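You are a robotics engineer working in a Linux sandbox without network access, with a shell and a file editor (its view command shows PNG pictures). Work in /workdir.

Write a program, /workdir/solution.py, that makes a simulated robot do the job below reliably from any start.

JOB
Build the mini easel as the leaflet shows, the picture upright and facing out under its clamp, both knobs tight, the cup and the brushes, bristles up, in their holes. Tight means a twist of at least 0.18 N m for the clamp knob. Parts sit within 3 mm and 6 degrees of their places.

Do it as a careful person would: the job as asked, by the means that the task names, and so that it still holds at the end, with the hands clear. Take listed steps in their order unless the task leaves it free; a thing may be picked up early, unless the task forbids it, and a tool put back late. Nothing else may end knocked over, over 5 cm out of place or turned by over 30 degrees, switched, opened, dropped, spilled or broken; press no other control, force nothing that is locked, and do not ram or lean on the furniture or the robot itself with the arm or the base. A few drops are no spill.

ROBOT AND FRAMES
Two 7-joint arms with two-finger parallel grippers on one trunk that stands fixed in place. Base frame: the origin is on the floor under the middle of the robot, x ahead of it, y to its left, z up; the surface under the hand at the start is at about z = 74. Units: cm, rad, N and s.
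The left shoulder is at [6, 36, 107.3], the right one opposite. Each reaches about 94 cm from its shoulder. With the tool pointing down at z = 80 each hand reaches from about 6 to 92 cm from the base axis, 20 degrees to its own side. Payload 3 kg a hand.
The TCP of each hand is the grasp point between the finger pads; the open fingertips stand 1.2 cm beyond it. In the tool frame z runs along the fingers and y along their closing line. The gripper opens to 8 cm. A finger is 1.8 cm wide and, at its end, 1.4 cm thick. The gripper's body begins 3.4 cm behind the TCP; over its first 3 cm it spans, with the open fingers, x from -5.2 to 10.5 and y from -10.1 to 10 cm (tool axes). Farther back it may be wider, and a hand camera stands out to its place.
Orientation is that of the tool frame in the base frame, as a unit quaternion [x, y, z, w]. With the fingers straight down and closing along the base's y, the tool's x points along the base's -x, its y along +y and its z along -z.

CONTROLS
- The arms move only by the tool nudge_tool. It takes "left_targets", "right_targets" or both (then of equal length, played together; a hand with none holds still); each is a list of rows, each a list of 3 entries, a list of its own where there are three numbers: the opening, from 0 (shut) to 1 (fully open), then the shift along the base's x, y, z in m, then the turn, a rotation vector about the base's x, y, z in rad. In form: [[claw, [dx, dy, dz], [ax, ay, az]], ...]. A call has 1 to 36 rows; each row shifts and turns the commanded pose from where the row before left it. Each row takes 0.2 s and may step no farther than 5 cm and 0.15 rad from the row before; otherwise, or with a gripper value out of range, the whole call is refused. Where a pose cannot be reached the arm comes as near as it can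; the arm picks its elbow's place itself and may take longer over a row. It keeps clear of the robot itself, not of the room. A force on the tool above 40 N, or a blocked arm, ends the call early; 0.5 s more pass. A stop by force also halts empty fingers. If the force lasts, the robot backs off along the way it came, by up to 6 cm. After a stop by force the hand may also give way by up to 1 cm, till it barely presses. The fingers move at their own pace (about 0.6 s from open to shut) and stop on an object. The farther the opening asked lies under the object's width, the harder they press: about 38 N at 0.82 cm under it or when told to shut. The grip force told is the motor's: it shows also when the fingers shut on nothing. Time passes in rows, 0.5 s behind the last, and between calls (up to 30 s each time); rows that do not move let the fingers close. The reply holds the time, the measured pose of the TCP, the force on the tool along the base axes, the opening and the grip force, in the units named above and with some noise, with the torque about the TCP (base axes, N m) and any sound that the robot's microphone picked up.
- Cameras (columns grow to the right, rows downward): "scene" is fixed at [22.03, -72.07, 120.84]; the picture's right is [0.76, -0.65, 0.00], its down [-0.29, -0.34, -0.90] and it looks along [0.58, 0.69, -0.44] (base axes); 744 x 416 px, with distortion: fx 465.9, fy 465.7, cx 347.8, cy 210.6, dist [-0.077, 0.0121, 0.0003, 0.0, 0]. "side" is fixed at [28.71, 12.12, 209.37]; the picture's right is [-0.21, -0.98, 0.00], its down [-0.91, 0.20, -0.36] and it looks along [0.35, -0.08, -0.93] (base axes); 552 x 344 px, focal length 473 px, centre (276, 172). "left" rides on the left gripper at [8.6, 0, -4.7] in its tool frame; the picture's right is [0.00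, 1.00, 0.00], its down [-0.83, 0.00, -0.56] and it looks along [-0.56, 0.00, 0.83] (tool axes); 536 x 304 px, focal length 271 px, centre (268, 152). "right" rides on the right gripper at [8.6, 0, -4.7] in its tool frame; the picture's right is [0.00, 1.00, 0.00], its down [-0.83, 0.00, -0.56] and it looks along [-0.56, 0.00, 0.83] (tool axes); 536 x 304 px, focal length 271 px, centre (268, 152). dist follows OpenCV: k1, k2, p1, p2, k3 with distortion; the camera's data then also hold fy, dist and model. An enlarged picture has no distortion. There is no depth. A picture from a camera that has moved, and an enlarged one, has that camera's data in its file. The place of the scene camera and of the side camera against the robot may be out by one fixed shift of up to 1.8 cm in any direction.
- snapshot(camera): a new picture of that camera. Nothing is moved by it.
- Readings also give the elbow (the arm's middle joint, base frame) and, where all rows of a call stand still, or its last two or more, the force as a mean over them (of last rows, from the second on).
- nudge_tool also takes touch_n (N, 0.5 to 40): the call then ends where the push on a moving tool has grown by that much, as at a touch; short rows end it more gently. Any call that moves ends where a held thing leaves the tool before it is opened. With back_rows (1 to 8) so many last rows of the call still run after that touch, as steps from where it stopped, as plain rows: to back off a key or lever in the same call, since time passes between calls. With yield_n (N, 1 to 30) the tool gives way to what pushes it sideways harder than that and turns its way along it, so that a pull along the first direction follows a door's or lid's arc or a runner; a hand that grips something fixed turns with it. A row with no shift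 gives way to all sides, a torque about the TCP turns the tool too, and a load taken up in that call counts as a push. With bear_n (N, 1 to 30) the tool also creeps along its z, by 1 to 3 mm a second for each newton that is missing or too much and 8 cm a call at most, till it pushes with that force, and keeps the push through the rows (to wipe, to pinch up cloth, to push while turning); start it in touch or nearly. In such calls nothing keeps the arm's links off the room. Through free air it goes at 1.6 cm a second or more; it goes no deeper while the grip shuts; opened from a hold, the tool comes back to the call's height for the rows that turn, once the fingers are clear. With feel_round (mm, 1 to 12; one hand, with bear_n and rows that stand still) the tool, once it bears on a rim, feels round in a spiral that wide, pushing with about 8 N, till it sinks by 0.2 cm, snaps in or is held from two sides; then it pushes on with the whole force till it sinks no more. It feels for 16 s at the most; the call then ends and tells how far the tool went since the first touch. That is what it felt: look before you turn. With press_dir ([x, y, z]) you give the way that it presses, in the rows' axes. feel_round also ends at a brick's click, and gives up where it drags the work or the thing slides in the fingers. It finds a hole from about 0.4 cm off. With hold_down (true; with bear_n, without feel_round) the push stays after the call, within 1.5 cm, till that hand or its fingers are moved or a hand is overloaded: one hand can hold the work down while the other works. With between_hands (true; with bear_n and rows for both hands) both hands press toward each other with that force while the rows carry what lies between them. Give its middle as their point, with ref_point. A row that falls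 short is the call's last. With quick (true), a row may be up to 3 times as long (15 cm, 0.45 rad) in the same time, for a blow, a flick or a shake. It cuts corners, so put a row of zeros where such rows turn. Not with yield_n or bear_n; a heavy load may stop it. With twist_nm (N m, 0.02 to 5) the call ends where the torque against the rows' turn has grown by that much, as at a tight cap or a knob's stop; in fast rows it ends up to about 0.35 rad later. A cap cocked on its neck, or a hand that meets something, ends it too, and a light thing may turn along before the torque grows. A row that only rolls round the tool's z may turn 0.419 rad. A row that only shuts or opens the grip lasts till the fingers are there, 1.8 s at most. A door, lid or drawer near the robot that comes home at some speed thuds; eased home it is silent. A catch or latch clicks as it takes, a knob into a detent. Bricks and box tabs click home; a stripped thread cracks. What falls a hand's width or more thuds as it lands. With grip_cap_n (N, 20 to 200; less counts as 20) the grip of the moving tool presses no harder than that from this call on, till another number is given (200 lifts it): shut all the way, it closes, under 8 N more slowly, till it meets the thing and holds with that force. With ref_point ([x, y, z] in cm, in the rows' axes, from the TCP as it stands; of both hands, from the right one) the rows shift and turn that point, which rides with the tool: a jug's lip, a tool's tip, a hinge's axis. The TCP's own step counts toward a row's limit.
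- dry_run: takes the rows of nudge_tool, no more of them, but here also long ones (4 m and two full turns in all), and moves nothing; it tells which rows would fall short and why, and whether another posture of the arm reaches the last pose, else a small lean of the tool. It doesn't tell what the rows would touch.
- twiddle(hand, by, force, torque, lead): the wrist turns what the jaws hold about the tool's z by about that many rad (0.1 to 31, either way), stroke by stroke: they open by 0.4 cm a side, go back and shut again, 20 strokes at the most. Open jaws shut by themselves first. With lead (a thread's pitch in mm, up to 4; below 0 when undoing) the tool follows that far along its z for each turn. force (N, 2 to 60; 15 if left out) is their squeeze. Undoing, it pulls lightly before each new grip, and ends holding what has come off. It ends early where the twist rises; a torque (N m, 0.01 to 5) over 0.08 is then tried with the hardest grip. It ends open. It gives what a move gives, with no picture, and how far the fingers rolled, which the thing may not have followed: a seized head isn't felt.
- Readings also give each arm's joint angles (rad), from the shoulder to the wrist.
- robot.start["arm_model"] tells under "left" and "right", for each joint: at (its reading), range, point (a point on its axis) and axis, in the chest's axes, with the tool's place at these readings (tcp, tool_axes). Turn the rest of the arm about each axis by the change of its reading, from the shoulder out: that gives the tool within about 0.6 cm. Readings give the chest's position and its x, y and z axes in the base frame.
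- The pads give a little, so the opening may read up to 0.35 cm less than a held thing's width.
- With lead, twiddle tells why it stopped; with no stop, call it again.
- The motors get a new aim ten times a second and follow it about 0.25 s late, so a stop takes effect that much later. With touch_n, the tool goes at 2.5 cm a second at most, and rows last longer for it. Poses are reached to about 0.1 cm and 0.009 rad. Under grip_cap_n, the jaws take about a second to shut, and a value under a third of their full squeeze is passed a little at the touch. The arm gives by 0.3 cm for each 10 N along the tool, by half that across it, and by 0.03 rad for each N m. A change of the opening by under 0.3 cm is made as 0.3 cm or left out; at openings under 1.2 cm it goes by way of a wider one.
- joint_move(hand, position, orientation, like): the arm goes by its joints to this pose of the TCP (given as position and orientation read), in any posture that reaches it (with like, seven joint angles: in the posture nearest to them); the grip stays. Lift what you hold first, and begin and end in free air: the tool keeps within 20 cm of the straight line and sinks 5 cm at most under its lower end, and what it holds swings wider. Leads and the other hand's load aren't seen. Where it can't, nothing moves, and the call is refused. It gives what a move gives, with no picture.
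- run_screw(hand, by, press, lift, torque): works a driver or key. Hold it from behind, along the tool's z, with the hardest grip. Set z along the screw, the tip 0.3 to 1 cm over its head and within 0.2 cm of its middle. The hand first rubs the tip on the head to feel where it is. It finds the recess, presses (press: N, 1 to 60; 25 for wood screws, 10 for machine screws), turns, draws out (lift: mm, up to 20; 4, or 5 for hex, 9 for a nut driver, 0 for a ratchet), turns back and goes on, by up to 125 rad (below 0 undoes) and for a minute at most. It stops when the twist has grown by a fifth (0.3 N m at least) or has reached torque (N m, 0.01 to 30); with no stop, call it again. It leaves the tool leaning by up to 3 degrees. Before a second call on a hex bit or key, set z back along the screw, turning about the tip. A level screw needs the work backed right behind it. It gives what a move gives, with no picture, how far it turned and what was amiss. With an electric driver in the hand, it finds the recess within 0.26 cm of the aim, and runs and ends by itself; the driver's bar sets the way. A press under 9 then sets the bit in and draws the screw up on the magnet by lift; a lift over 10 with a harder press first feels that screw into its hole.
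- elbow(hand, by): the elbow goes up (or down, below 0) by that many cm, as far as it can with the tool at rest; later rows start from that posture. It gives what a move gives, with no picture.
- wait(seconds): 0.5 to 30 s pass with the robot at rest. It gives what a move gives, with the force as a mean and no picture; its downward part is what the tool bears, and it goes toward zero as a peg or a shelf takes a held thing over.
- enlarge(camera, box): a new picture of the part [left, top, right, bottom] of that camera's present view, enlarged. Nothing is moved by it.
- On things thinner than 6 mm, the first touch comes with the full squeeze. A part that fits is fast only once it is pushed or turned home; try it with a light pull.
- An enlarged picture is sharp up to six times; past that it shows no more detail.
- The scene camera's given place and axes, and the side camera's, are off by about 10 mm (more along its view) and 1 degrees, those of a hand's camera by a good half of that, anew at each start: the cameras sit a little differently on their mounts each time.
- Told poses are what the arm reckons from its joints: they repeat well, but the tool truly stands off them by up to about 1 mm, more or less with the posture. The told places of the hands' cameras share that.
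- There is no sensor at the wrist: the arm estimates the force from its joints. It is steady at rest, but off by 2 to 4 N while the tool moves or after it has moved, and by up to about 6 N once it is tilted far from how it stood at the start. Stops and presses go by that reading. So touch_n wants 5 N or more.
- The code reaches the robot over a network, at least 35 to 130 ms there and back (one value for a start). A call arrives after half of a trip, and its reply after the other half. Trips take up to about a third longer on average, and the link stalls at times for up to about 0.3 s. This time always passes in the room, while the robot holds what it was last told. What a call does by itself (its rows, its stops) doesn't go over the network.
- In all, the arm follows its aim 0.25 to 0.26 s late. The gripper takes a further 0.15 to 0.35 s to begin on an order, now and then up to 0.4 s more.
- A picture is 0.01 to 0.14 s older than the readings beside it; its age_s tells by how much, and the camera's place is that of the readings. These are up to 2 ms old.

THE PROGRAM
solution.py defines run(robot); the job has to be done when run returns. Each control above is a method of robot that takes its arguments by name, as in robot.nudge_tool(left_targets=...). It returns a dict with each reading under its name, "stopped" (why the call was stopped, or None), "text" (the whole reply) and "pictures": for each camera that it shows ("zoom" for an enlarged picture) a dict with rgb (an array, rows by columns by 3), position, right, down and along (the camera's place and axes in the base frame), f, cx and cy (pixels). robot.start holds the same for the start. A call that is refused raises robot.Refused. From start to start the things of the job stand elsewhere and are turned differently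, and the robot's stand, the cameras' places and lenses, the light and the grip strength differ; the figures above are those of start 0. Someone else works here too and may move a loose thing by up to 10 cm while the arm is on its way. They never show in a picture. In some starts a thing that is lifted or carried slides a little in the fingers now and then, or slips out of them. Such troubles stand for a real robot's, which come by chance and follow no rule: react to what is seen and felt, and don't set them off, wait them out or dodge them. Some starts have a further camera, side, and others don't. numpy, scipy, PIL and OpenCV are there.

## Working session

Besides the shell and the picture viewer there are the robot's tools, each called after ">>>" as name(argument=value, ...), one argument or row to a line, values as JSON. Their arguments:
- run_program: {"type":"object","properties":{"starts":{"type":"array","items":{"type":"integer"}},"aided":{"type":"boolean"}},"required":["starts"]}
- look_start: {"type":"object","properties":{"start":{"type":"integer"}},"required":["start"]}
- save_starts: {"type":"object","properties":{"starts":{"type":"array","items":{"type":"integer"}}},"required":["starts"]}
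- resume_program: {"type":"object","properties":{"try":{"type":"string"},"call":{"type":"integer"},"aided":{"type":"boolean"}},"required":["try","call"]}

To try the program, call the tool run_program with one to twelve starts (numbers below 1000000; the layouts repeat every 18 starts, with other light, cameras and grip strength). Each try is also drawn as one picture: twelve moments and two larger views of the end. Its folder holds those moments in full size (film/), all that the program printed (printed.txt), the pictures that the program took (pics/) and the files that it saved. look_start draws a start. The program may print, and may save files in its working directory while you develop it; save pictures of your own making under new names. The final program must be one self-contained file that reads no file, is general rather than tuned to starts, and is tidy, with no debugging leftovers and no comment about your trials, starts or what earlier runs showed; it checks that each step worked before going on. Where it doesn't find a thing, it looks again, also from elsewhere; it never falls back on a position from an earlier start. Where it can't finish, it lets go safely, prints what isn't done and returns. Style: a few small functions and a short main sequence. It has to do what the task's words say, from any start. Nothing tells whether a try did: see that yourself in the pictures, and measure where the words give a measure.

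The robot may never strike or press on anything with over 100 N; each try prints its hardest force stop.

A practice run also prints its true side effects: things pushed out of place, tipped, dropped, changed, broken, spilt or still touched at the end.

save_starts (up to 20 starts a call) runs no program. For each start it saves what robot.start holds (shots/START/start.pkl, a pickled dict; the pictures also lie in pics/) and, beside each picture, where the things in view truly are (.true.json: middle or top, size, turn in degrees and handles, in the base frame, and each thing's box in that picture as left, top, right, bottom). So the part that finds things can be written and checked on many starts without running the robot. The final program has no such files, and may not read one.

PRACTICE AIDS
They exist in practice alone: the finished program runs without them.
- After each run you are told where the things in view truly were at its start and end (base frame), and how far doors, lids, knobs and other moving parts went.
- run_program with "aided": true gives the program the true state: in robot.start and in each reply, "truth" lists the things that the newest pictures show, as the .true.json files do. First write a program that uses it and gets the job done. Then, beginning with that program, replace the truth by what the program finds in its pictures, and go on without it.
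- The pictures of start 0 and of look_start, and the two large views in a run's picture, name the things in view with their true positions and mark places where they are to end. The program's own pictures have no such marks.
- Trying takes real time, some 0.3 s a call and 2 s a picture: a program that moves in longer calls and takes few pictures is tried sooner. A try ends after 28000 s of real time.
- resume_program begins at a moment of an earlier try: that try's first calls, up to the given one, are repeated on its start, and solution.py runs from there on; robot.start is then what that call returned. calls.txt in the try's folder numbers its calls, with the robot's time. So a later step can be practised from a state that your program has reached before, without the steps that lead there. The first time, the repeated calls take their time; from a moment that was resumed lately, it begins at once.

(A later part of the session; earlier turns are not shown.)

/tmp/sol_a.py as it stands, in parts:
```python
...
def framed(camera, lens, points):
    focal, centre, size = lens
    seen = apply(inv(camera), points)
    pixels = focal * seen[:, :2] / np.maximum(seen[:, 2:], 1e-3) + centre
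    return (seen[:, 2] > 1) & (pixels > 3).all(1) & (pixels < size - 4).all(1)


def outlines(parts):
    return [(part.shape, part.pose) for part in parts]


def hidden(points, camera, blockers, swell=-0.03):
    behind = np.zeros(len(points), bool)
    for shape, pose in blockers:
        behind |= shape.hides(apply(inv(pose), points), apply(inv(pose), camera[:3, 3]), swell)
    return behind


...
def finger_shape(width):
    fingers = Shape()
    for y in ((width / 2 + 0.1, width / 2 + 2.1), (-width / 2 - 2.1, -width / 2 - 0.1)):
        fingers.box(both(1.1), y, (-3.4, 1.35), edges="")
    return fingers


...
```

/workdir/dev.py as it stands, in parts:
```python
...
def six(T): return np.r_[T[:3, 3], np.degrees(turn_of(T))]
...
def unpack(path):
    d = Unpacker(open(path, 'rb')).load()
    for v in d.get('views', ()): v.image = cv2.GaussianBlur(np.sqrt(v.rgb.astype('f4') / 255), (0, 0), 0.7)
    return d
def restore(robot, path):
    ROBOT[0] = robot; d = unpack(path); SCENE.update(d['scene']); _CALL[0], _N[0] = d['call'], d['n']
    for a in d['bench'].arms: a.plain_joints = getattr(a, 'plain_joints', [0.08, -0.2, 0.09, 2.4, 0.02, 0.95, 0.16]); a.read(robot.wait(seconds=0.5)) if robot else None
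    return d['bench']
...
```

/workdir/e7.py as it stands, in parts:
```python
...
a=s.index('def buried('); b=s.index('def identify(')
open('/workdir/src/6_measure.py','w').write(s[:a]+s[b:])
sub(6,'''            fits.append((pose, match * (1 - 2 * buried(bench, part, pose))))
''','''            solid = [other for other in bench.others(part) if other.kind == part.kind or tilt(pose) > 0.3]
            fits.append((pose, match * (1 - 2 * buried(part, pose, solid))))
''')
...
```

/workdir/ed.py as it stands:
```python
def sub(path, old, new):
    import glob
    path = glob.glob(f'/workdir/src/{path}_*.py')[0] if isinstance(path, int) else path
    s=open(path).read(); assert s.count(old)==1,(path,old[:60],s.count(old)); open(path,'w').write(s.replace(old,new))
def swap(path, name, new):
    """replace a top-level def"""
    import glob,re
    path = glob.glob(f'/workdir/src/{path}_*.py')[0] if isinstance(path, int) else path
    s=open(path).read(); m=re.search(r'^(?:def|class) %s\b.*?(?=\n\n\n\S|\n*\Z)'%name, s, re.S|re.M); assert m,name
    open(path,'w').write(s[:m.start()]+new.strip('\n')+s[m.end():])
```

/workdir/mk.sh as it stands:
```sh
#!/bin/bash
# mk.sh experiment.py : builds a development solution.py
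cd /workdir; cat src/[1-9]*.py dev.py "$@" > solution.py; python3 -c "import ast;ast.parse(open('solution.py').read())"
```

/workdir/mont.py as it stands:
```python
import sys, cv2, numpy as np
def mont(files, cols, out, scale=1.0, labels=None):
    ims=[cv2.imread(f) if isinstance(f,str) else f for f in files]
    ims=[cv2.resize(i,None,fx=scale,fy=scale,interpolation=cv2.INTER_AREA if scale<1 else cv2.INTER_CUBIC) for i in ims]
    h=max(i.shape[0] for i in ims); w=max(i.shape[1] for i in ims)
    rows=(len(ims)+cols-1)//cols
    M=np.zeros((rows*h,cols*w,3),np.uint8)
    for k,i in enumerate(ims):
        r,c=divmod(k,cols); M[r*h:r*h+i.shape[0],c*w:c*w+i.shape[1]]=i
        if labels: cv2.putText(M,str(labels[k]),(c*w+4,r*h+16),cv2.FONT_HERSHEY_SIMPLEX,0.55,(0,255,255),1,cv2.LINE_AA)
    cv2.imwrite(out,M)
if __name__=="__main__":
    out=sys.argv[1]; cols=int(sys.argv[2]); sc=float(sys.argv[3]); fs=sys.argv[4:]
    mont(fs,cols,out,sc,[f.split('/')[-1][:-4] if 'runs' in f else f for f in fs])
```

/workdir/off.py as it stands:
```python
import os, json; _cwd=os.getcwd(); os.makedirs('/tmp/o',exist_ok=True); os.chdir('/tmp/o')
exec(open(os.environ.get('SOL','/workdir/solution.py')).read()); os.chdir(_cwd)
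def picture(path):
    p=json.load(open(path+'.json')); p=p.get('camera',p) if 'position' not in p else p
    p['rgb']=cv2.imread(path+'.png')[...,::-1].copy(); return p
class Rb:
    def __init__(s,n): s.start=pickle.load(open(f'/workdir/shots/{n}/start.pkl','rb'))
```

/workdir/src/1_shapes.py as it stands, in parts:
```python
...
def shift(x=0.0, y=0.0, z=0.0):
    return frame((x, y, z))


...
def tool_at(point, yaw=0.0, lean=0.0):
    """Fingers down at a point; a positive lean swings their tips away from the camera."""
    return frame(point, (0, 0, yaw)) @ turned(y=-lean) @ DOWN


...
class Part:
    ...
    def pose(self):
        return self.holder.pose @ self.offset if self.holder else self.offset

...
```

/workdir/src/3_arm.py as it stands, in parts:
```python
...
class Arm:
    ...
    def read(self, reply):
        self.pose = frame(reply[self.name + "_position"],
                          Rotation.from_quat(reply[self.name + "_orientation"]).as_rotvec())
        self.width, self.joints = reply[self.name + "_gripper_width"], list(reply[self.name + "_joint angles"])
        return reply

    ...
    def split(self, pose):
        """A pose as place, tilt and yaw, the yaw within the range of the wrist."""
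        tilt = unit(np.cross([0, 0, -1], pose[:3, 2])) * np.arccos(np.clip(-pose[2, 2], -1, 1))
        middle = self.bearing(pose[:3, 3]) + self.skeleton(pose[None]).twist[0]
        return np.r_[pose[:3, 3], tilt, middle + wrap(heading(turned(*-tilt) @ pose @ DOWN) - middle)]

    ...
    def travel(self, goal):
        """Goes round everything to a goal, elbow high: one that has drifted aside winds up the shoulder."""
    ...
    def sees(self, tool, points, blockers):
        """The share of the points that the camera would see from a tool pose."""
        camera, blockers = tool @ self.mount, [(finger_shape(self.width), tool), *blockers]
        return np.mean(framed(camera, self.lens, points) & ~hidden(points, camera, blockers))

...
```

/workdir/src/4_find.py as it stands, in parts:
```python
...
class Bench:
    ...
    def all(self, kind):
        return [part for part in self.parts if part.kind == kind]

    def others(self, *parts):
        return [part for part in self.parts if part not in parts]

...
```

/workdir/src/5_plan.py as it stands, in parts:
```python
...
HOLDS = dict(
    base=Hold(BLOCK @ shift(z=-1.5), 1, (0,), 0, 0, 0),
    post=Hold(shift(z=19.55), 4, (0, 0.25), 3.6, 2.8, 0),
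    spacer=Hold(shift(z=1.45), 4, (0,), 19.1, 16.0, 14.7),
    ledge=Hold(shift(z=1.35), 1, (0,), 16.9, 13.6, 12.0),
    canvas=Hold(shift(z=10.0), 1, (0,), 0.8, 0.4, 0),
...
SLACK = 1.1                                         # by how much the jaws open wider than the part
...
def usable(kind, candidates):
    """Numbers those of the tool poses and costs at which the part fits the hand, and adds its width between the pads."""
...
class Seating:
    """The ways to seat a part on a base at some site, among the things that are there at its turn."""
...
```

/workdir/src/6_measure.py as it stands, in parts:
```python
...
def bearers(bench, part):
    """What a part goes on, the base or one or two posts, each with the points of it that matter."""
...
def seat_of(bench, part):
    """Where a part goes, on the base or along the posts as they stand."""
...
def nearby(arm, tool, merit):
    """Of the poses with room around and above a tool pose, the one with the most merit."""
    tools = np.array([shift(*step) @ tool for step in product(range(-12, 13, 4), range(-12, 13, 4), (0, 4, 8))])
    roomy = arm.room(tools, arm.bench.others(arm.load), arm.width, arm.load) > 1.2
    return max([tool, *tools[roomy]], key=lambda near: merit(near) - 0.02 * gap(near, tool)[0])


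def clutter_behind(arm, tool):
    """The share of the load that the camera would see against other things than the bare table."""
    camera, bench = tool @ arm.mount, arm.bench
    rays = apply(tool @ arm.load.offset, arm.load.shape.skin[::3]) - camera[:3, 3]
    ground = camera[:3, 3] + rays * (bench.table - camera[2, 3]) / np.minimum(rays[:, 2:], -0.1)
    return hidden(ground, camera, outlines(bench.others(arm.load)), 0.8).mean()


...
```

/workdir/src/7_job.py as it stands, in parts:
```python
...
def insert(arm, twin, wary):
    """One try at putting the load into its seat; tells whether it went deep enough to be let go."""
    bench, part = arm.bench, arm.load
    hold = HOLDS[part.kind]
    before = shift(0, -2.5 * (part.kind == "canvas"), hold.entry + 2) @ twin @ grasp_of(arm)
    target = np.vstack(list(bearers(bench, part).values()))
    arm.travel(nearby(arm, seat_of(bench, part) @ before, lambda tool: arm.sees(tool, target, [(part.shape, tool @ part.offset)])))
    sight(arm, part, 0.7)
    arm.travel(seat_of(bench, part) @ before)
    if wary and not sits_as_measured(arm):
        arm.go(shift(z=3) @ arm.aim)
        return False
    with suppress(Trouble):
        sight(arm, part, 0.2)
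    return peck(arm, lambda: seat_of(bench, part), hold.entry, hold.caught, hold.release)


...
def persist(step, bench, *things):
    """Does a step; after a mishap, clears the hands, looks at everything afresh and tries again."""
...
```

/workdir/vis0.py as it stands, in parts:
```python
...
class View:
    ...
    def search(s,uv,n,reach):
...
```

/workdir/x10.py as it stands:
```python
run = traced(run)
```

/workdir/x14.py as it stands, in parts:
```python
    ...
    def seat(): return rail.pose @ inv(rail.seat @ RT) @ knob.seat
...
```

```bash
cd /workdir && awk -F'[][]' '$2>=745 && $2<=870' runs/061_start113/log.txt | cut -c1-200 | grep -v found; python3 mont.py /tmp/m.png 2 1.0 runs/061_start113/z0745_trouble.jpg runs/061_start113/fit067_rail.jpg; cat > /tmp/a.py <<'E'
exec(open('off.py').read())
d=unpack('runs/061_start118/c672.pkl'); b=d['bench']; arm=b.busy; part=arm.load
print(arm.name, six(arm.pose), six(part.offset))
for post,pts in bearers(b,part).items():
    cam=arm.pose@arm.mount
    print(post.pose[:3,3], framed(cam,arm.lens,pts), hidden(pts,cam,[(finger_shape(arm.width),arm.pose)]), hidden(pts,cam,[(part.shape,part.pose)]), [ (o.kind,hidden(pts,cam,[(o.shape,o.pose)]).sum()) for o in b.others(part,post) if hidden(pts,cam,[(o.shape,o.pose)]).any()])
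twin=np.eye(4); hold=HOLDS[part.kind]
before = shift(0, 0, hold.entry + 2) @ twin @ inv(part.offset)
target = np.vstack(list(bearers(b, part).values())); tool=seat_of(b, part) @ before
tools = np.array([shift(*step) @ tool for step in product(range(-12, 13, 4), range(-12, 13, 4), (0, 4, 8))])
room=arm.room(tools, b.others(arm.load), arm.width, arm.load)
r=[(round(arm.sees(t, target, [(part.shape, t @ part.offset)]),2), round(arm.sees(t, target, [(part.shape, t @ part.offset)]+outlines(b.all('canvas'))),2), (t-tool)[:3,3].round().tolist(), round(float(ro),1)) for t,ro in zip(tools,room)]
for x in sorted(r,key=lambda x:-x[0]+0.02*norm(x[2]))[:12]: print(x)
E
python3 /tmp/a.py
```

```text
[745]    > nudge_tool {} stopped in row 2 (left hand): the held thing left the tool; the commanded pose is now the measured one []
[745] PRINT Trying again: the left hand did not arrive: stopped in row 2 (left hand): the held thing left the tool; the commanded pose is now the measured one.
[745] SAVED c745
[745]   clear [('rail', 2.32), (None, 2.66)] [ 51.01 -22.34  75.89]
[839] INSPECT 1 guesses 6 views [ 51.07 -22.43  74.85] -> rail at [ 51.1 -22.3  74.6] tilt 0 [([51.1, -22.3, 74.6], 0)] fits 0.55/286 0.54/289
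[866] INSPECT 1 guesses 6 views [ 50.29 -43.99  76.4 ] -> cup at [ 50.1 -44.   76.4] tilt 0 [([50.1, -44.0, 76.4], 0)] fits 0.85/442 0.21/-74
[866] SAVED s8_866
[866] TAKE rail left merit 0.87 from [ 51.05 -22.34] tilt 0 to [60.37 13.91 95.98] tilt 10 tool z [ 0.  0. -1.] [-0.17 -0.   -0.98]
right [  52.7     3.91  105.05  121.75 -121.41  -11.4 ] [   0.05    0.01    1.39 -179.95    0.01   -0.37]
[60.66  9.96 75.65] [ True  True  True  True  True  True] [False False False False False False] [False False False False False False] [('canvas', np.int64(1))]
[60.8  -2.03 75.67] [False False False False False False] [False False False False False False] [False False False False False False] [('canvas', np.int64(1))]
(np.float64(0.75), np.float64(0.75), [12.0, 0.0, 0.0], -24.9)
(np.float64(0.67), np.float64(0.67), [12.0, -4.0, 0.0], -18.3)
(np.float64(0.58), np.float64(0.58), [12.0, -8.0, 0.0], -12.2)
(np.float64(0.5), np.float64(0.42), [-12.0, 0.0, 4.0], 9.6)
(np.float64(0.5), np.float64(0.5), [12.0, 0.0, 4.0], -28.3)
(np.float64(0.5), np.float64(0.5), [12.0, 4.0, 0.0], -32.1)
(np.float64(0.42), np.float64(0.42), [-8.0, 4.0, 0.0], 4.4)
(np.float64(0.5), np.float64(0.33), [-12.0, -4.0, 4.0], 8.7)
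(np.float64(0.5), np.float64(0.5), [12.0, 8.0, 0.0], -39.8)
(np.float64(0.42), np.float64(0.42), [-8.0, -8.0, 0.0], 4.3)
(np.float64(0.5), np.float64(0.5), [12.0, -12.0, 0.0], -6.8)
(np.float64(0.42), np.float64(0.42), [12.0, -4.0, 4.0], -21.8)
```

View /tmp/m.png

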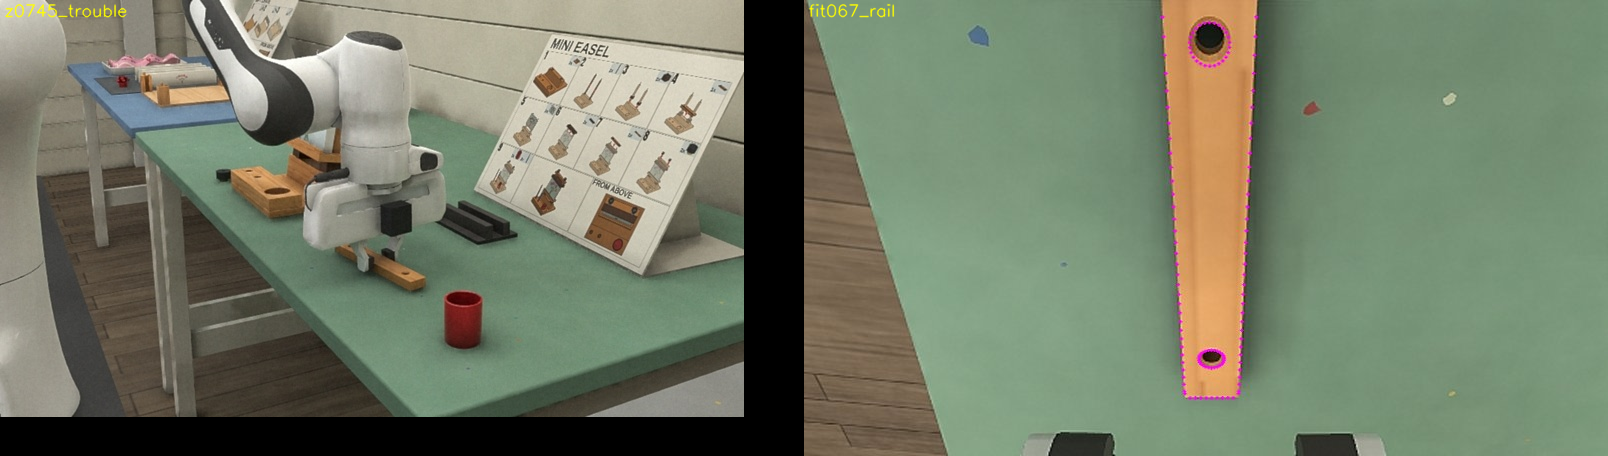

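```bash
cd /workdir && cat > t20.py <<'E'
exec(open('off.py').read())
import glob
def shares(arm,part,tool):
    b=arm.bench
    return [arm.sees(tool, pts, [(part.shape, tool @ part.offset)]+outlines(b.all('canvas')*(part.kind!='canvas'))) for pts in bearers(b,part).values()]
for run in sorted(glob.glob(sys.argv[1])):
  out=[]
  for k in (5,6,7,8):
    ps=sorted(glob.glob(run+'/s%d_*.pkl'%k))
    if not ps: continue
    d=unpack(ps[0]); b=d['bench']; part=b.job[k]
    se=Seating(b,part,b.base.pose)
    for (arm,n),plan in se.goals.items():
        arm.width=plan.width; hold=HOLDS[part.kind]
        twin = inv(b.base.pose @ part.seat @ shift(z=hold.release)) @ plan.goal
        part.holder,part.offset=arm,inv(plan.grasp)
        hover=seat_of(b,part)@shift(0, -2.5 * (part.kind == "canvas"), hold.entry + 2) @ twin @ plan.grasp
        target = np.vstack(list(bearers(b, part).values()))
        old=nearby(arm,hover,lambda tool: arm.sees(tool, target, [(part.shape, tool @ part.offset)]))
        new=nearby(arm,hover,lambda tool: np.mean(np.sqrt(shares(arm,part,tool))))
        f=lambda t:'%s%s'%(''.join('%d'%round(6*s) for s in shares(arm,part,t)),(t-hover)[:3,3].round().astype(int).tolist())
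        out.append('%s %s %s>%s'%(part.kind[:3],arm.name[0],f(old),f(new)))
  print(run[-3:],' | '.join(out).replace(', ',','))
E
python3 t20.py 'runs/061_start11[1-38]'
```

```text
111 led l 66[-12,4,8]>55[-8,0,4] | led r 66[-8,0,4]>66[-8,0,4] | can l 66[-4,4,8]>66[-4,4,8] | can r 66[0,0,8]>66[0,0,8] | cla l 55[-12,4,8]>55[-8,0,4] | cla r 55[-8,0,4]>55[-8,0,4] | rai r 66[8,0,0]>66[8,0,0]
112 led l 66[-8,0,4]>66[-8,0,4] | led r 54[-12,-4,8]>43[-8,0,4] | can l 66[0,0,8]>66[0,0,8] | can r 66[12,-4,8]>46[-4,-4,8] | cla l 55[-8,0,4]>55[-8,0,4] | cla r 54[-12,-4,8]>25[8,0,0] | rai l 55[-8,0,4]>65[-4,0,4] | rai r 66[4,0,4]>66[4,0,4]
113 led l 66[-12,8,8]>45[-8,0,4] | led r 66[-12,-4,8]>55[-8,0,4] | can l 66[0,0,8]>66[0,0,8] | can r 66[0,0,8]>66[0,0,8] | cla l 55[-12,8,8]>45[-8,0,4] | cla r 55[-12,-4,8]>55[-8,0,4] | rai l 66[8,0,0]>65[-4,0,4]
118 led l 66[-8,0,4]>66[-8,0,4] | led r 61[-12,0,4]>52[-12,-4,4] | can l 66[0,0,8]>66[0,0,8] | can r 36[0,0,8]>36[0,0,8] | cla l 55[-8,0,4]>55[-8,0,4] | cla r 50[-12,0,4]>41[-12,-4,8] | rai l 55[-8,0,4]>66[-4,0,8] | rai r 55[-8,-4,8]>55[-8,0,8]
```

```bash
cd /workdir && python3 - <<'E'
from ed import *
sub(6,"product(range(-12, 13, 4), range(-12, 13, 4), (0, 4, 8))","product(range(-12, 13, 4), range(-12, 13, 4), (0, 4, 8, 12))")
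s=open('t20.py').read().replace("np.mean(np.sqrt(shares(arm,part,tool)))","min(shares(arm,part,tool))").replace("print(run[-3:],","print(run[-3:],[round(a.lens[0]) for a in b.arms],")
open('t20.py','w').write(s)
E
python3 t20.py 'runs/061_start11[2678]'
```

```text
112 [271, 271] led l 66[-8,0,4]>66[-8,0,4] | led r 54[-12,-4,8]>54[-12,-4,8] | can l 66[0,0,8]>66[0,0,8] | can r 66[12,-4,8]>66[12,-4,8] | cla l 55[-8,0,4]>55[-8,0,4] | cla r 54[-12,-4,8]>54[-12,-4,8] | rai l 55[-8,0,4]>66[-4,0,8] | rai r 66[4,0,4]>66[4,0,4]
116 [271, 271] led l 66[-8,0,4]>66[-8,0,4] | led r 66[-12,-4,8]>66[-12,-4,8] | can l 66[0,0,8]>66[0,0,8] | can r 66[0,0,8]>66[0,0,8] | cla l 55[-12,4,8]>55[-8,0,4] | cla r 55[-12,-8,8]>55[-12,-8,8] | rai l 55[-8,0,4]>66[-4,0,8] | rai r 55[-8,0,4]>66[-4,0,8]
117 [271, 271] led l 66[-12,4,8]>66[-12,4,8] | led r 65[-12,-4,8]>65[-12,-4,8] | can l 66[12,0,4]>66[12,0,4] | can r 56[-4,-4,8]>56[-4,-4,8] | cla l 66[12,4,0]>66[12,4,0] | cla r 54[-12,-4,8]>54[-12,-4,8] | rai l 66[8,0,0]>66[8,0,0] | rai r 55[-8,0,4]>55[-8,0,4]
118 [271, 271] led l 66[-8,0,4]>66[-8,0,4] | led r 61[-12,0,4]>22[-8,0,8] | can l 66[0,0,8]>66[0,0,8] | can r 36[0,0,8]>44[-4,-4,8] | cla l 55[-8,0,4]>55[-8,0,4] | cla r 50[-12,0,4]>11[-8,0,0] | rai l 55[-8,0,4]>66[-4,0,8] | rai r 55[-8,-4,8]>55[-8,0,8]
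```

```bash
cd /workdir && cat > /tmp/a.py <<'E'
exec(open('off.py').read())
d=unpack('runs/061_start118/c672.pkl'); b=d['bench']; arm=b.busy; part=arm.load
print(six(inv(arm.told_mount)@arm.mount), arm.told_mount[:3,3], arm.lens)
tool=seat_of(b, part) @ shift(0, 0, HOLDS['clamp'].entry + 2) @ inv(part.offset); print(six(tool), tool[:3,:3])
for step in [(0,0,0),(-8,0,4),(-8,4,4),(-8,-4,4),(-12,-4,8),(-8,-4,8),(-8,-8,8),(-12,-8,12),(-8,0,12)]:
    t=shift(*step)@tool; cam=t@arm.mount
    print(step, arm.room([t],b.others(part),arm.width,part), [(framed(cam,arm.lens,p).sum(), hidden(p,cam,[(finger_shape(arm.width),t)]).sum(), hidden(p,cam,[(part.shape,t@part.offset)]).sum(), hidden(p,cam,outlines(b.all('canvas'))).sum()) for p in bearers(b,part).values()])
E
python3 /tmp/a.py | sed 's/np.int64//g'
```

```text
[ 0.34 -0.1   1.28 -0.08  0.81  0.26] [ 8.62  0.02 -4.89] (270.8, array([268., 152.]), array([536, 304]))
[  64.72    4.04  101.05  121.88 -121.06  -11.27] [[ 0.01 -0.98 -0.19]
 [-1.   -0.01 -0.  ]
 [ 0.    0.19 -0.98]]
(0, 0, 0) [1.76] [((5), (0), (6), (0)), ((6), (0), (6), (0))]
(-8, 0, 4) [7.83] [((6), (2), (3), (1)), ((3), (0), (3), (1))]
(-8, 4, 4) [6.84] [((6), (0), (3), (1)), ((0), (0), (2), (1))]
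(-8, -4, 4) [6.89] [((5), (4), (3), (1)), ((6), (0), (3), (1))]
(-12, -4, 8) [12.47] [((6), (0), (2), (1)), ((3), (0), (2), (1))]
(-8, -4, 8) [10.28] [((6), (1), (6), (1)), ((6), (0), (6), (1))]
(-8, -8, 8) [10.23] [((6), (3), (6), (1)), ((6), (0), (6), (1))]
(-12, -8, 12) [15.65] [((6), (0), (3), (1)), ((6), (0), (3), (1))]
(-8, 0, 12) [14.53] [((6), (0), (6), (1)), ((2), (0), (6), (1))]
```

```bash
cd /workdir && python3 - <<'E'
from ed import *
sub(7,"""    target = np.vstack(list(bearers(bench, part).values()))
    arm.travel(nearby(arm, seat_of(bench, part) @ before, lambda tool: arm.sees(tool, target, [(part.shape, tool @ part.offset)])))
""","""    arm.travel(nearby(arm, seat_of(bench, part) @ before, lambda tool: 1.5 * bearers_seen(arm, tool)))
""")
sub(6,"def clutter_behind(arm, tool):",'''def bearers_seen(arm, tool):
    """The least share that the camera would see, past the load, of any thing that the load goes on."""
    part = arm.load
    return min(arm.sees(tool, points, [(part.shape, tool @ part.offset)]) for points in bearers(arm.bench, part).values())


def clutter_behind(arm, tool):''')
s=open('t20.py').read().replace("min(shares(arm,part,tool))","1.5*bearers_seen(arm,tool)").replace("(5,6,7,8)","(3,5,7,9,11,12)").replace("se.goals.items()","list(se.goals.items())[:2]")
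open('t20.py','w').write(s)
E
python3 t20.py 'runs/061_start11[18]'; for s in 112 117 118 119 122; do n=$(grep -n "SLID?" runs/061_start$s/log.txt | head -1 | cut -d: -f1); sed -n "$((n-6)),$((n+3))p" runs/061_start$s/log.txt | grep "held" | cut -c1-190; echo; done
```

```text
[772]   fit#103 brush held 0.71/63 0.58/51 0.53/44 0.53/45 0.42/25 0.37/15 moved [ 0.02  0.01  0.03  0.07 -0.06  0.  ] at [70.05 19.49 80.4 ]
[779]   fit#105 brush held 0.68/44 0.59/39 0.49/27 0.52/33 0.38/13 0.37/11 0.82/63 0.76/63 0.54/35 0.64/50 0.45/23 0.42/18 moved [ 0.5  -0.05 -0.71 -0.04 -0.86  0.  ] at [52.6   3.67 78.71]
[784]   fit#106 brush held 0.81/78 0.70/71 0.61/59 0.56/52 0.38/17 0.36/13 moved [ 0.26 -0.03 -0.11 -0.01 -0.55  0.  ] at [56.33 15.77 82.29]
[791]   fit#108 brush held 0.87/68 0.76/64 0.68/56 0.65/52 0.50/31 0.47/25 moved [ 0.12 -0.01 -0.06 -0.02 -0.19 -0.  ] at [52.2   3.82 79.38]

[707]   fit#66 rail held 0.94/85 0.49/24 0.05/-38 0.13/-28 0.06/-41 0.03/-60 moved [-0.19 -0.03  0.08 -0.    0.11  0.02] at [47.07 -9.79 80.08]
[716]   fit#70 rail held 0.45/10 0.81/34 0.34/3 0.14/-13 0.06/-21 0.03/-31 moved [ 0.05  0.01 -0.41  0.    0.34 -0.01] at [57.16 13.61 99.51]
[721]   fit#71 rail held 0.91/84 0.87/78 0.19/-16 0.15/-23 0.08/-39 0.04/-58 moved [-0.02 -0.01 -0.24 -0.01 -0.47 -0.01] at [ 57.11  17.67 110.7 ]

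[575]   fit#39 ledge held 0.99/107 0.34/7 0.43/23 0.28/-4 0.25/-13 0.03/-76 moved [-0.07 -0.03  0.08  0.01 -0.08 -0.13] at [69.99 40.15 80.09]
[584]   fit#43 ledge held 0.52/18 0.88/49 0.28/-2 0.46/16 0.32/2 0.23/-10 moved [ 0.03 -0.01 -0.44 -0.    0.39 -0.03] at [64.23  4.07 99.8 ]
[589]   fit#44 ledge held 0.91/99 0.92/103 0.47/33 0.49/36 0.27/-7 0.25/-13 moved [ 0.03 -0.01 -0.44 -0.    0.37 -0.07] at [ 60.23   0.11 102.78]

[787]   fit#102 brush held 0.77/70 0.64/60 0.57/51 0.55/50 0.43/28 0.37/16 moved [ 0.16 -0.02 -0.02 -0.01 -0.24  0.  ] at [70.14 33.24 80.36]
[794]   fit#104 brush held 0.54/28 0.51/28 0.66/51 0.63/48 0.62/48 0.84/81 moved [ 0.23  0.03 -2.92  0.04 -0.17  0.  ] at [52.16 11.76 76.39]
[799]   fit#105 brush held 0.55/37 0.47/30 0.58/53 0.56/52 0.59/62 0.70/87 moved [ 0.19  0.04 -2.91  0.12  0.01  0.  ] at [60.13 19.8  79.37]
[805]   fit#107 brush held 0.88/91 0.75/70 0.71/64 0.71/63 0.62/50 0.58/42 moved [ 0.06  0.02 -0.03  0.05 -0.11  0.  ] at [52.   11.84 79.27]

[674]   fit#46 ledge held 1.00/96 0.25/-7 0.36/11 0.14/-28 0.14/-31 0.04/-61 moved [-0.05 -0.01  0.11  0.02  0.13 -0.12] at [61.86 51.68 80.06]
[685]   fit#50 ledge held 0.30/-0 0.97/50 0.30/0 0.39/8 0.38/7 0.26/-5 moved [ 0.15 -0.03 -0.51 -0.02  0.12 -0.06] at [64.13 -4.3  99.71]
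[690]   fit#51 ledge held 0.33/4 0.98/102 0.26/-6 0.38/13 0.36/12 0.26/-8 moved [ 0.15 -0.03 -0.51 -0.03  0.1  -0.1 ] at [ 64.15  -4.29 102.66]
Traceback (most recent call last):
  File "/workdir/t20.py", line 20, in <module>
    new=nearby(arm,hover,lambda tool: 1.5*bearers_seen(arm,tool))
  File "<string>", line 1381, in nearby
  File "<string>", line 1381, in <lambda>
  File "/workdir/t20.py", line 20, in <lambda>
    new=nearby(arm,hover,lambda tool: 1.5*bearers_seen(arm,tool))
                                          ^^^^^^^^^^^^
NameError: name 'bearers_seen' is not defined
```

```bash
cd /workdir && cat off.py; ./mk.sh x10.py; python3 t20.py 'runs/061_start11[18]'
```

```text
import os, json; _cwd=os.getcwd(); os.makedirs('/tmp/o',exist_ok=True); os.chdir('/tmp/o')
exec(open(os.environ.get('SOL','/workdir/solution.py')).read()); os.chdir(_cwd)
def picture(path):
    p=json.load(open(path+'.json')); p=p.get('camera',p) if 'position' not in p else p
    p['rgb']=cv2.imread(path+'.png')[...,::-1].copy(); return p
class Rb:
    def __init__(s,n): s.start=pickle.load(open(f'/workdir/shots/{n}/start.pkl','rb'))
111 [271, 271] spa l 6[0,0,0]>6[0,0,0] | spa r 6[0,0,0]>6[0,0,0] | led l 66[-12,4,8]>66[-12,4,8] | led r 66[-8,0,4]>66[-8,0,4] | cla l 55[-12,4,8]>55[-12,4,8] | cla r 55[-8,0,4]>55[-8,0,4] | kno l 6[0,0,0]>6[0,0,0] | kno r 6[0,0,0]>6[0,0,0] | cup l 5[0,4,8]>6[0,8,8] | cup l 6[0,4,4]>6[0,4,4] | bru l 5[0,0,8]>5[0,0,8] | bru l 6[-4,4,4]>6[-4,4,4]
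118 [271, 271] spa l 6[0,0,0]>6[0,0,0] | led l 66[-8,0,4]>66[-8,0,4] | led r 61[-12,0,4]>44[-12,-4,12] | cla l 55[-8,0,4]>55[-8,0,4] | cla r 50[-12,0,4]>33[-12,-4,12] | kno l 6[0,0,0]>6[0,0,0] | cup l 6[0,4,8]>6[0,4,8] | cup l 6[0,4,4]>6[0,4,4] | bru l 6[0,-4,4]>6[0,-4,4] | bru l 6[-4,0,0]>6[-4,0,0]
```

```bash
cd /workdir && cat > t21.py <<'E'
import glob,re,collections
takes=collections.Counter(); slips=collections.Counter(); slides=collections.defaultdict(list); n=0; order=[]
for d in sorted(glob.glob('runs/0*_start*')):
    if d[5:8] not in ('036','037','040','043','047','048','052','061') and not (d[5:8]>'061' and len(open(d+'/calls.txt').readlines())>600): continue
    n+=1; last=None; k=0; sl=[]
    for l in open(d+'/log.txt'):
        if ' TAKE ' in l: last=l.split()[2]; takes[last]+=1; k+=1; t0=int(l[1:l.index(']')])
        if 'held thing left' in l and ' > ' in l: slips[last]+=1; sl.append('%s#%d+%d'%(last,k,int(l[1:l.index(']')])-t0))
        m=re.search(r'fit#\d+ (\w+) held.*moved \[ *(\S+) +(\S+) +(\S+)',l)
        if m and float(m.group(4))<-0.35: slides[m.group(1)].append(float(m.group(4)))
    if sl: order.append(d[5:8]+'_'+d[14:]+': '+' '.join(sl))
print(n,'runs')
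for k in takes: print(k,takes[k],'slips',slips[k],'slides',slides[k])
print(' | '.join(order))
E
python3 t21.py
```

```text
66 runs
knob 156 slips 0 slides []
base 70 slips 3 slides []
post 138 slips 5 slides [-0.56, -1.07, -1.82]
spacer 157 slips 8 slides [-1.7]
ledge 82 slips 5 slides [-0.44, -0.44, -0.51, -0.51]
cup 103 slips 11 slides [-0.51, -0.76]
canvas 57 slips 1 slides []
clamp 66 slips 0 slides [-0.66, -0.37, -0.71, -0.55]
rail 69 slips 5 slides [-0.41, -0.36]
brush 106 slips 0 slides [-0.59, -0.58, -0.54, -0.71, -2.92, -2.91]
036_6: base#2+12 post#6+12 | 037_7: cup#14+15 | 040_10: ledge#1+17 ledge#9+15 | 043_2: cup#1+15 | 043_6: cup#1+18 cup#2+18 post#7+15 spacer#15+14 cup#23+18 | 047_41: spacer#1+19 cup#15+15 | 047_51: rail#10+12 | 048_56: post#5+13 | 048_60: ledge#7+9 | 048_65: spacer#5+9 | 048_66: spacer#4+15 | 048_67: cup#1+12 | 052_100: rail#12+12 | 052_103: spacer#5+15 ledge#9+15 | 052_104: spacer#8+15 | 052_107: rail#12+9 | 061_113: spacer#8+12 canvas#11+12 rail#14+9 cup#18+12 | 061_115: base#3+9 base#4+13 | 061_117: spacer#8+15 cup#16+14 cup#18+18 | 061_118: cup#2+18 ledge#9+9 | 061_119: rail#10+12 | 061_122: post#6+18 post#9+18
```

```bash
cd /workdir; awk -F'[][]' '$2>=525 && $2<=700' runs/061_start113/log.txt | grep -v "found" | cut -c1-210 | head -40; ls runs/061_start113/*canvas* runs/061_start113/z05*
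```

```text
[530]   fit#46 ledge  0.91/147 moved [ 0.05  0.01 -0.2   0.27  0.33  0.17] at [56.87 13.88 81.5 ]
[530]   SEATED ledge True
[531]    TRUE ledge [57.0, 13.9, 82.4] yaw -90.0 tilt 10 [81.0, 83.8]
[531] SAVED s6_531
[531] TAKE canvas right merit 0.57 from [ 70.78 -14.87] tilt 0 to [56.31 13.91 82.83] tilt 10 tool z [-0. -0. -1.] [-0.17 -0.   -0.98]
[539]   fit#47 canvas  1.00/86 moved [-0.03  0.02  0.   -0.06  0.19  0.13] at [ 70.8  -14.84  74.6 ]
[543]    > nudge_tool {} stopped in row 7 (right hand): the held thing left the tool; the commanded pose is now the measured one []
[543] PRINT Trying again: the right hand did not arrive: stopped in row 7 (right hand): the held thing left the tool; the commanded pose is now the measured one.
[543] SAVED c543
[543]   clear [(None, 6.26), ('canvas', 0.0)] [ 70.81 -14.92  89.21]
[631] INSPECT 1 guesses 6 views [ 70.83 -14.94  84.83] -> canvas none [([70.8, -14.8, 80.1], 0)] fits 0.31/17 0.31/17
[655] INSPECT 1 guesses 6 views [ 70.81 -14.86  80.1 ] -> canvas at [ 70.8 -14.7  80.1] tilt 0 [([70.8, -14.8, 80.1], 0)] fits 0.51/210 0.48/183
[655] SAVED s6_655
[655] TAKE canvas right merit 0.57 from [ 70.78 -14.75] tilt 0 to [56.23 13.91 82.83] tilt 10 tool z [ 0. -0. -1.] [-0.17 -0.   -0.98]
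[660]   fit#48 canvas  1.00/83 moved [ 0.02  0.01  0.02 -0.    0.    0.01] at [ 70.79 -14.77  74.63]
[664]   width 1.57 F [-0.7  0.9 -1.4]
[668]   fit#49 canvas held 0.94/131 0.73/92 0.69/87 0.58/65 0.53/56 0.51/52 moved [-0.   -0.01 -0.01  0.08 -0.12 -0.04] at [70.72 -2.75 80.61]
[673]   fit#50 base  0.96/35 moved [ 0.07  0.01 -0.05 -0.   -0.    0.09] at [54.01 13.82 74.01]
[674]   fit#51 post  0.79/70 moved [ 0.01 -0.   -0.   -0.26 -0.32 -0.02] at [56.74 19.85 75.76]
[675]   fit#52 post  0.83/84 moved [-0.01  0.01  0.    0.42  0.33  0.02] at [56.82  7.82 75.78]
[675]   tips [-6.17  0.23 22.8 ] [ 6.02  0.18 22.82]
[678]   fit#53 canvas held 0.92/66 0.70/44 0.66/43 0.58/35 0.54/32 0.53/29 moved [-0.   -0.   -0.   -0.04  0.04 -0.02] at [54.33 13.95 86.26]
[679]   fit#54 base  0.97/47 moved [-0.02  0.    0.02  0.    0.   -0.02] at [54.01 13.84 74.03]
[680]   fit#55 post  0.87/9 moved [-0.    0.    0.    0.03  0.06  0.01] at [56.74 19.87 75.77]
[681]   fit#56 post  0.77/54 moved [-0.    0.   -0.    0.05 -0.07 -0.02] at [56.82  7.84 75.79]
[681]   tips [-6.14  0.22 22.8 ] [ 6.04  0.15 22.82]
[683]   bring  [-0.04  0.01  0.02  0.32 -0.08 -0.01] F [-0.3 -0.2  0.4]
[685]   bring  [-0.05  0.08  0.09  0.32 -0.08 -0.01] F [-0.5  1.1 -1. ]
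[687]   bring  [ 0.02  0.01  0.3   0.64 -0.08 -0.02] F [1.5 1.5 5.3]
[693]   fit#57 canvas  0.92/96 moved [ 0.01  0.05 -0.19 -0.07  0.26  0.04] at [56.34 13.87 82.79]
[693]   SEATED canvas True
[694]    TRUE canvas [57.4, 13.9, 88.2] yaw -90.0 tilt 11 [82.6, 93.8]
[694] SAVED s7_694
[694] TAKE clamp left merit 0.65 from [ 61.61 -13.03] tilt 0 to [58.95 13.87 92.97] tilt 10 tool z [ 0. -0. -1.] [-0.17 -0.   -0.98]
runs/061_start113/fit047_canvas.jpg
runs/061_start113/fit048_canvas.jpg
runs/061_start113/fit049_canvas.jpg
runs/061_start113/fit053_canvas.jpg
runs/061_start113/fit057_canvas.jpg
runs/061_start113/i0631_canvas.jpg
runs/061_start113/i0655_canvas.jpg
runs/061_start113/z0530_ledge.jpg
runs/061_start113/z0543_trouble.jpg
runs/061_start113/z0693_canvas.jpg
```

```bash
cd /workdir && cat > x22.py <<'E'
HOLDS['canvas']=HOLDS['canvas']._replace(point=shift(z=8.2))
_grasps=grasps
@cache
def grasps(kind, aside=False):
    if kind!='canvas' or aside: return _grasps(kind,aside)
    return usable(kind,[(HOLDS[kind].point@tool_at((s,0,0),f),0) for s in (-1.2,1.2) for f in (0,pi)])
@traced
def run(robot):
    b=restore(robot,'/workdir/runs/061_start113/s6_531.pkl')
    persist(install,b,b.job[6])
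E
./mk.sh x22.py; cat > /tmp/a.py <<'E'
exec(open('off.py').read())
d=unpack('runs/061_start113/s6_531.pkl'); b=d['bench']; part=b.job[6]; se=Seating(b,part,b.base.pose)
for n,(g,c,w) in se.choice.items(): print(n,six(g),w,[a.room([b.base.pose@part.seat@g],se.around,w+SLACK) for a in b.arms])
print({(a.name,n):round(p.merit,2) for (a,n),p in se.goals.items()}, se.plan(part.pose).merit)
E
python3 /tmp/a.py
```

```text
0 [ -1.2   0.    8.2   0.  180.    0. ] 1.5999999999999945 [array([0.86]), array([-13.52])]
1 [ -1.2   0.    8.2 180.   -0.    0. ] 1.5999999999999945 [array([-2.39]), array([0.])]
2 [  1.2   0.    8.2   0.  180.    0. ] 1.5999999999999945 [array([0.]), array([-12.68])]
3 [  1.2   0.    8.2 180.   -0.    0. ] 1.5999999999999945 [array([-3.41]), array([0.86])]
{('left', 0): np.float64(0.63), ('right', 3): np.float64(0.63)} 0.7748977266380005
```

>>> resume_program(
  try="061_start113",
  call=531,
  aided=true,
)

```text
start 113: the program ran to its end; ended at 930 s after 44 calls; force stops 0; side effects: none; picture: runs/062_start113/film.png
truly, at the start (base frame, cm): easel base middle [68.0, 18.3, 76.7], turned -178.0 degrees; easel post middle [78.0, 48.2, 85.7], turned -85.0 degrees; spacer block middle [50.3, 17.5, 75.1], turned -108.0 degrees; stubby brush middle [78.9, 37.7, 81.1], turned -85.0 degrees; easel post middle [78.5, 42.7, 85.7], turned -85.0 degrees; spacer block middle [43.7, 36.8, 75.1], turned -141.0 degrees; stubby brush middle [79.3, 33.2, 81.1], turned -85.0 degrees; canvas ledge middle [58.3, 40.4, 74.9], turned 77.0 degrees; posy canvas middle [70.9, -14.9, 80.1], turned -90.0 degrees; canvas clamp middle [61.6, -13.0, 74.8], turned -90.0 degrees; top rail middle [51.1, -22.3, 74.6], turned 99.0 degrees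; dipping cup middle [72.1, 4.9, 76.4], turned 64.0 degrees; clamp knob middle [60.0, 4.5, 74.9], turned 83.0 degrees; clamp knob middle [45.5, 29.5, 74.9], turned -157.0 degrees; canvas holder middle [70.9, -14.9, 75.3], turned -90.0 degrees; easel leaflet middle [89.5, -20.5, 87.3], turned -93.0 degrees
truly, at the end (base frame, cm): easel base middle [54.0, 13.9, 76.7], turned -90.0 degrees; easel post middle [58.9, 7.9, 86.8], turned 0.0 degrees; spacer block middle [57.6, 7.9, 80.2], turned -90.0 degrees; stubby brush middle [78.9, 37.7, 81.1], turned -85.0 degrees; easel post middle [58.8, 20.0, 86.8], turned -180.0 degrees; spacer block middle [57.6, 19.9, 80.2], turned -180.0 degrees; stubby brush middle [79.3, 33.2, 81.1], turned -85.0 degrees; canvas ledge middle [57.0, 13.9, 82.4], turned -90.0 degrees; posy canvas middle [57.4, 13.9, 88.2], turned -90.0 degrees; canvas clamp middle [61.6, -13.0, 74.8], turned -90.0 degrees; top rail middle [51.1, -22.3, 74.6], turned 99.0 degrees; dipping cup middle [50.1, -44.0, 76.4], turned 94.0 degrees; clamp knob middle [50.1, -4.1, 74.9], turned 131.0 degrees; clamp knob middle [45.5, 29.5, 74.9], turned -157.0 degrees
```

```bash
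cd /workdir; cut -c1-210 runs/062_start113/log.txt; python3 mont.py /tmp/m.png 2 0.8 runs/062_start113/fit*canvas.jpg
```

```text
[533] SAVED s6_533
[533] TAKE canvas right merit 0.77 from [ 70.78 -14.87] tilt 0 to [56.31 13.91 82.83] tilt 10 tool z [-0. -0. -1.] [-0.17 -0.   -0.98]
[541]   fit#47 canvas  1.00/115 moved [-0.01  0.04  0.   -0.09  0.12  0.16] at [ 70.82 -14.86  74.6 ]
[545]   width 1.55 F [ 0.1  0.3 -1.9]
[549]   fit#48 canvas held 0.68/59 0.67/63 0.67/65 0.57/50 0.71/78 0.93/124 moved [ 0.43 -0.01 -3.16  0.16 -0.24 -0.19] at [70.86 -3.32 85.44]
[554]   fit#49 base  0.96/52 moved [ 0.04 -0.1  -0.04  0.   -0.   -0.06] at [53.98 13.85 74.02]
[555]   fit#50 post  0.78/66 moved [ 0.01 -0.01 -0.   -0.3  -0.34 -0.08] at [56.71 19.87 75.77]
[556]   fit#51 post  0.85/84 moved [-0.01  0.01  0.    0.41  0.38  0.04] at [56.79  7.84 75.78]
[556]   tips [-6.17  0.24 22.8 ] [ 6.02  0.19 22.82]
[559]   fit#52 canvas held 0.80/57 0.76/55 0.63/41 0.54/31 0.49/26 0.45/21 moved [ 0.08  0.01 -0.1  -0.04 -0.25  0.03] at [54.4  13.77 85.95]
[560]   fit#53 base  1.00/70 moved [-0.01  0.01 -0.    0.    0.   -0.01] at [53.99 13.86 74.02]
[561]   fit#54 post  0.85/6 moved [-0.    0.    0.    0.05  0.03  0.04] at [56.72 19.88 75.76]
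[562]   fit#55 post  0.78/73 moved [-0.    0.    0.    0.06 -0.06 -0.05] at [56.8   7.85 75.78]
[562]   tips [-6.16  0.22 22.8 ] [ 6.04  0.17 22.82]
[564]   bring  [ 0.   -0.03 -0.05  0.19 -0.13  0.19] F [-1.8  0.  -0.2]
[566]   bring  [ 0.09 -0.02  0.04  0.19 -0.13  0.19] F [0.3 0.9 0.7]
[568]   bring TOUCH [-0.05  0.11  0.59  0.28 -0.04  0.12] F [-0.2 -0.4  1. ]
[574]   fit#56 canvas  0.95/101 moved [ 0.04  0.08 -0.21 -0.14  0.18  0.02] at [56.36 13.85 82.76]
[574]   SEATED canvas True
[575]    TRUE canvas [57.4, 13.9, 88.2] yaw -90.0 tilt 11 [82.6, 93.7]
```

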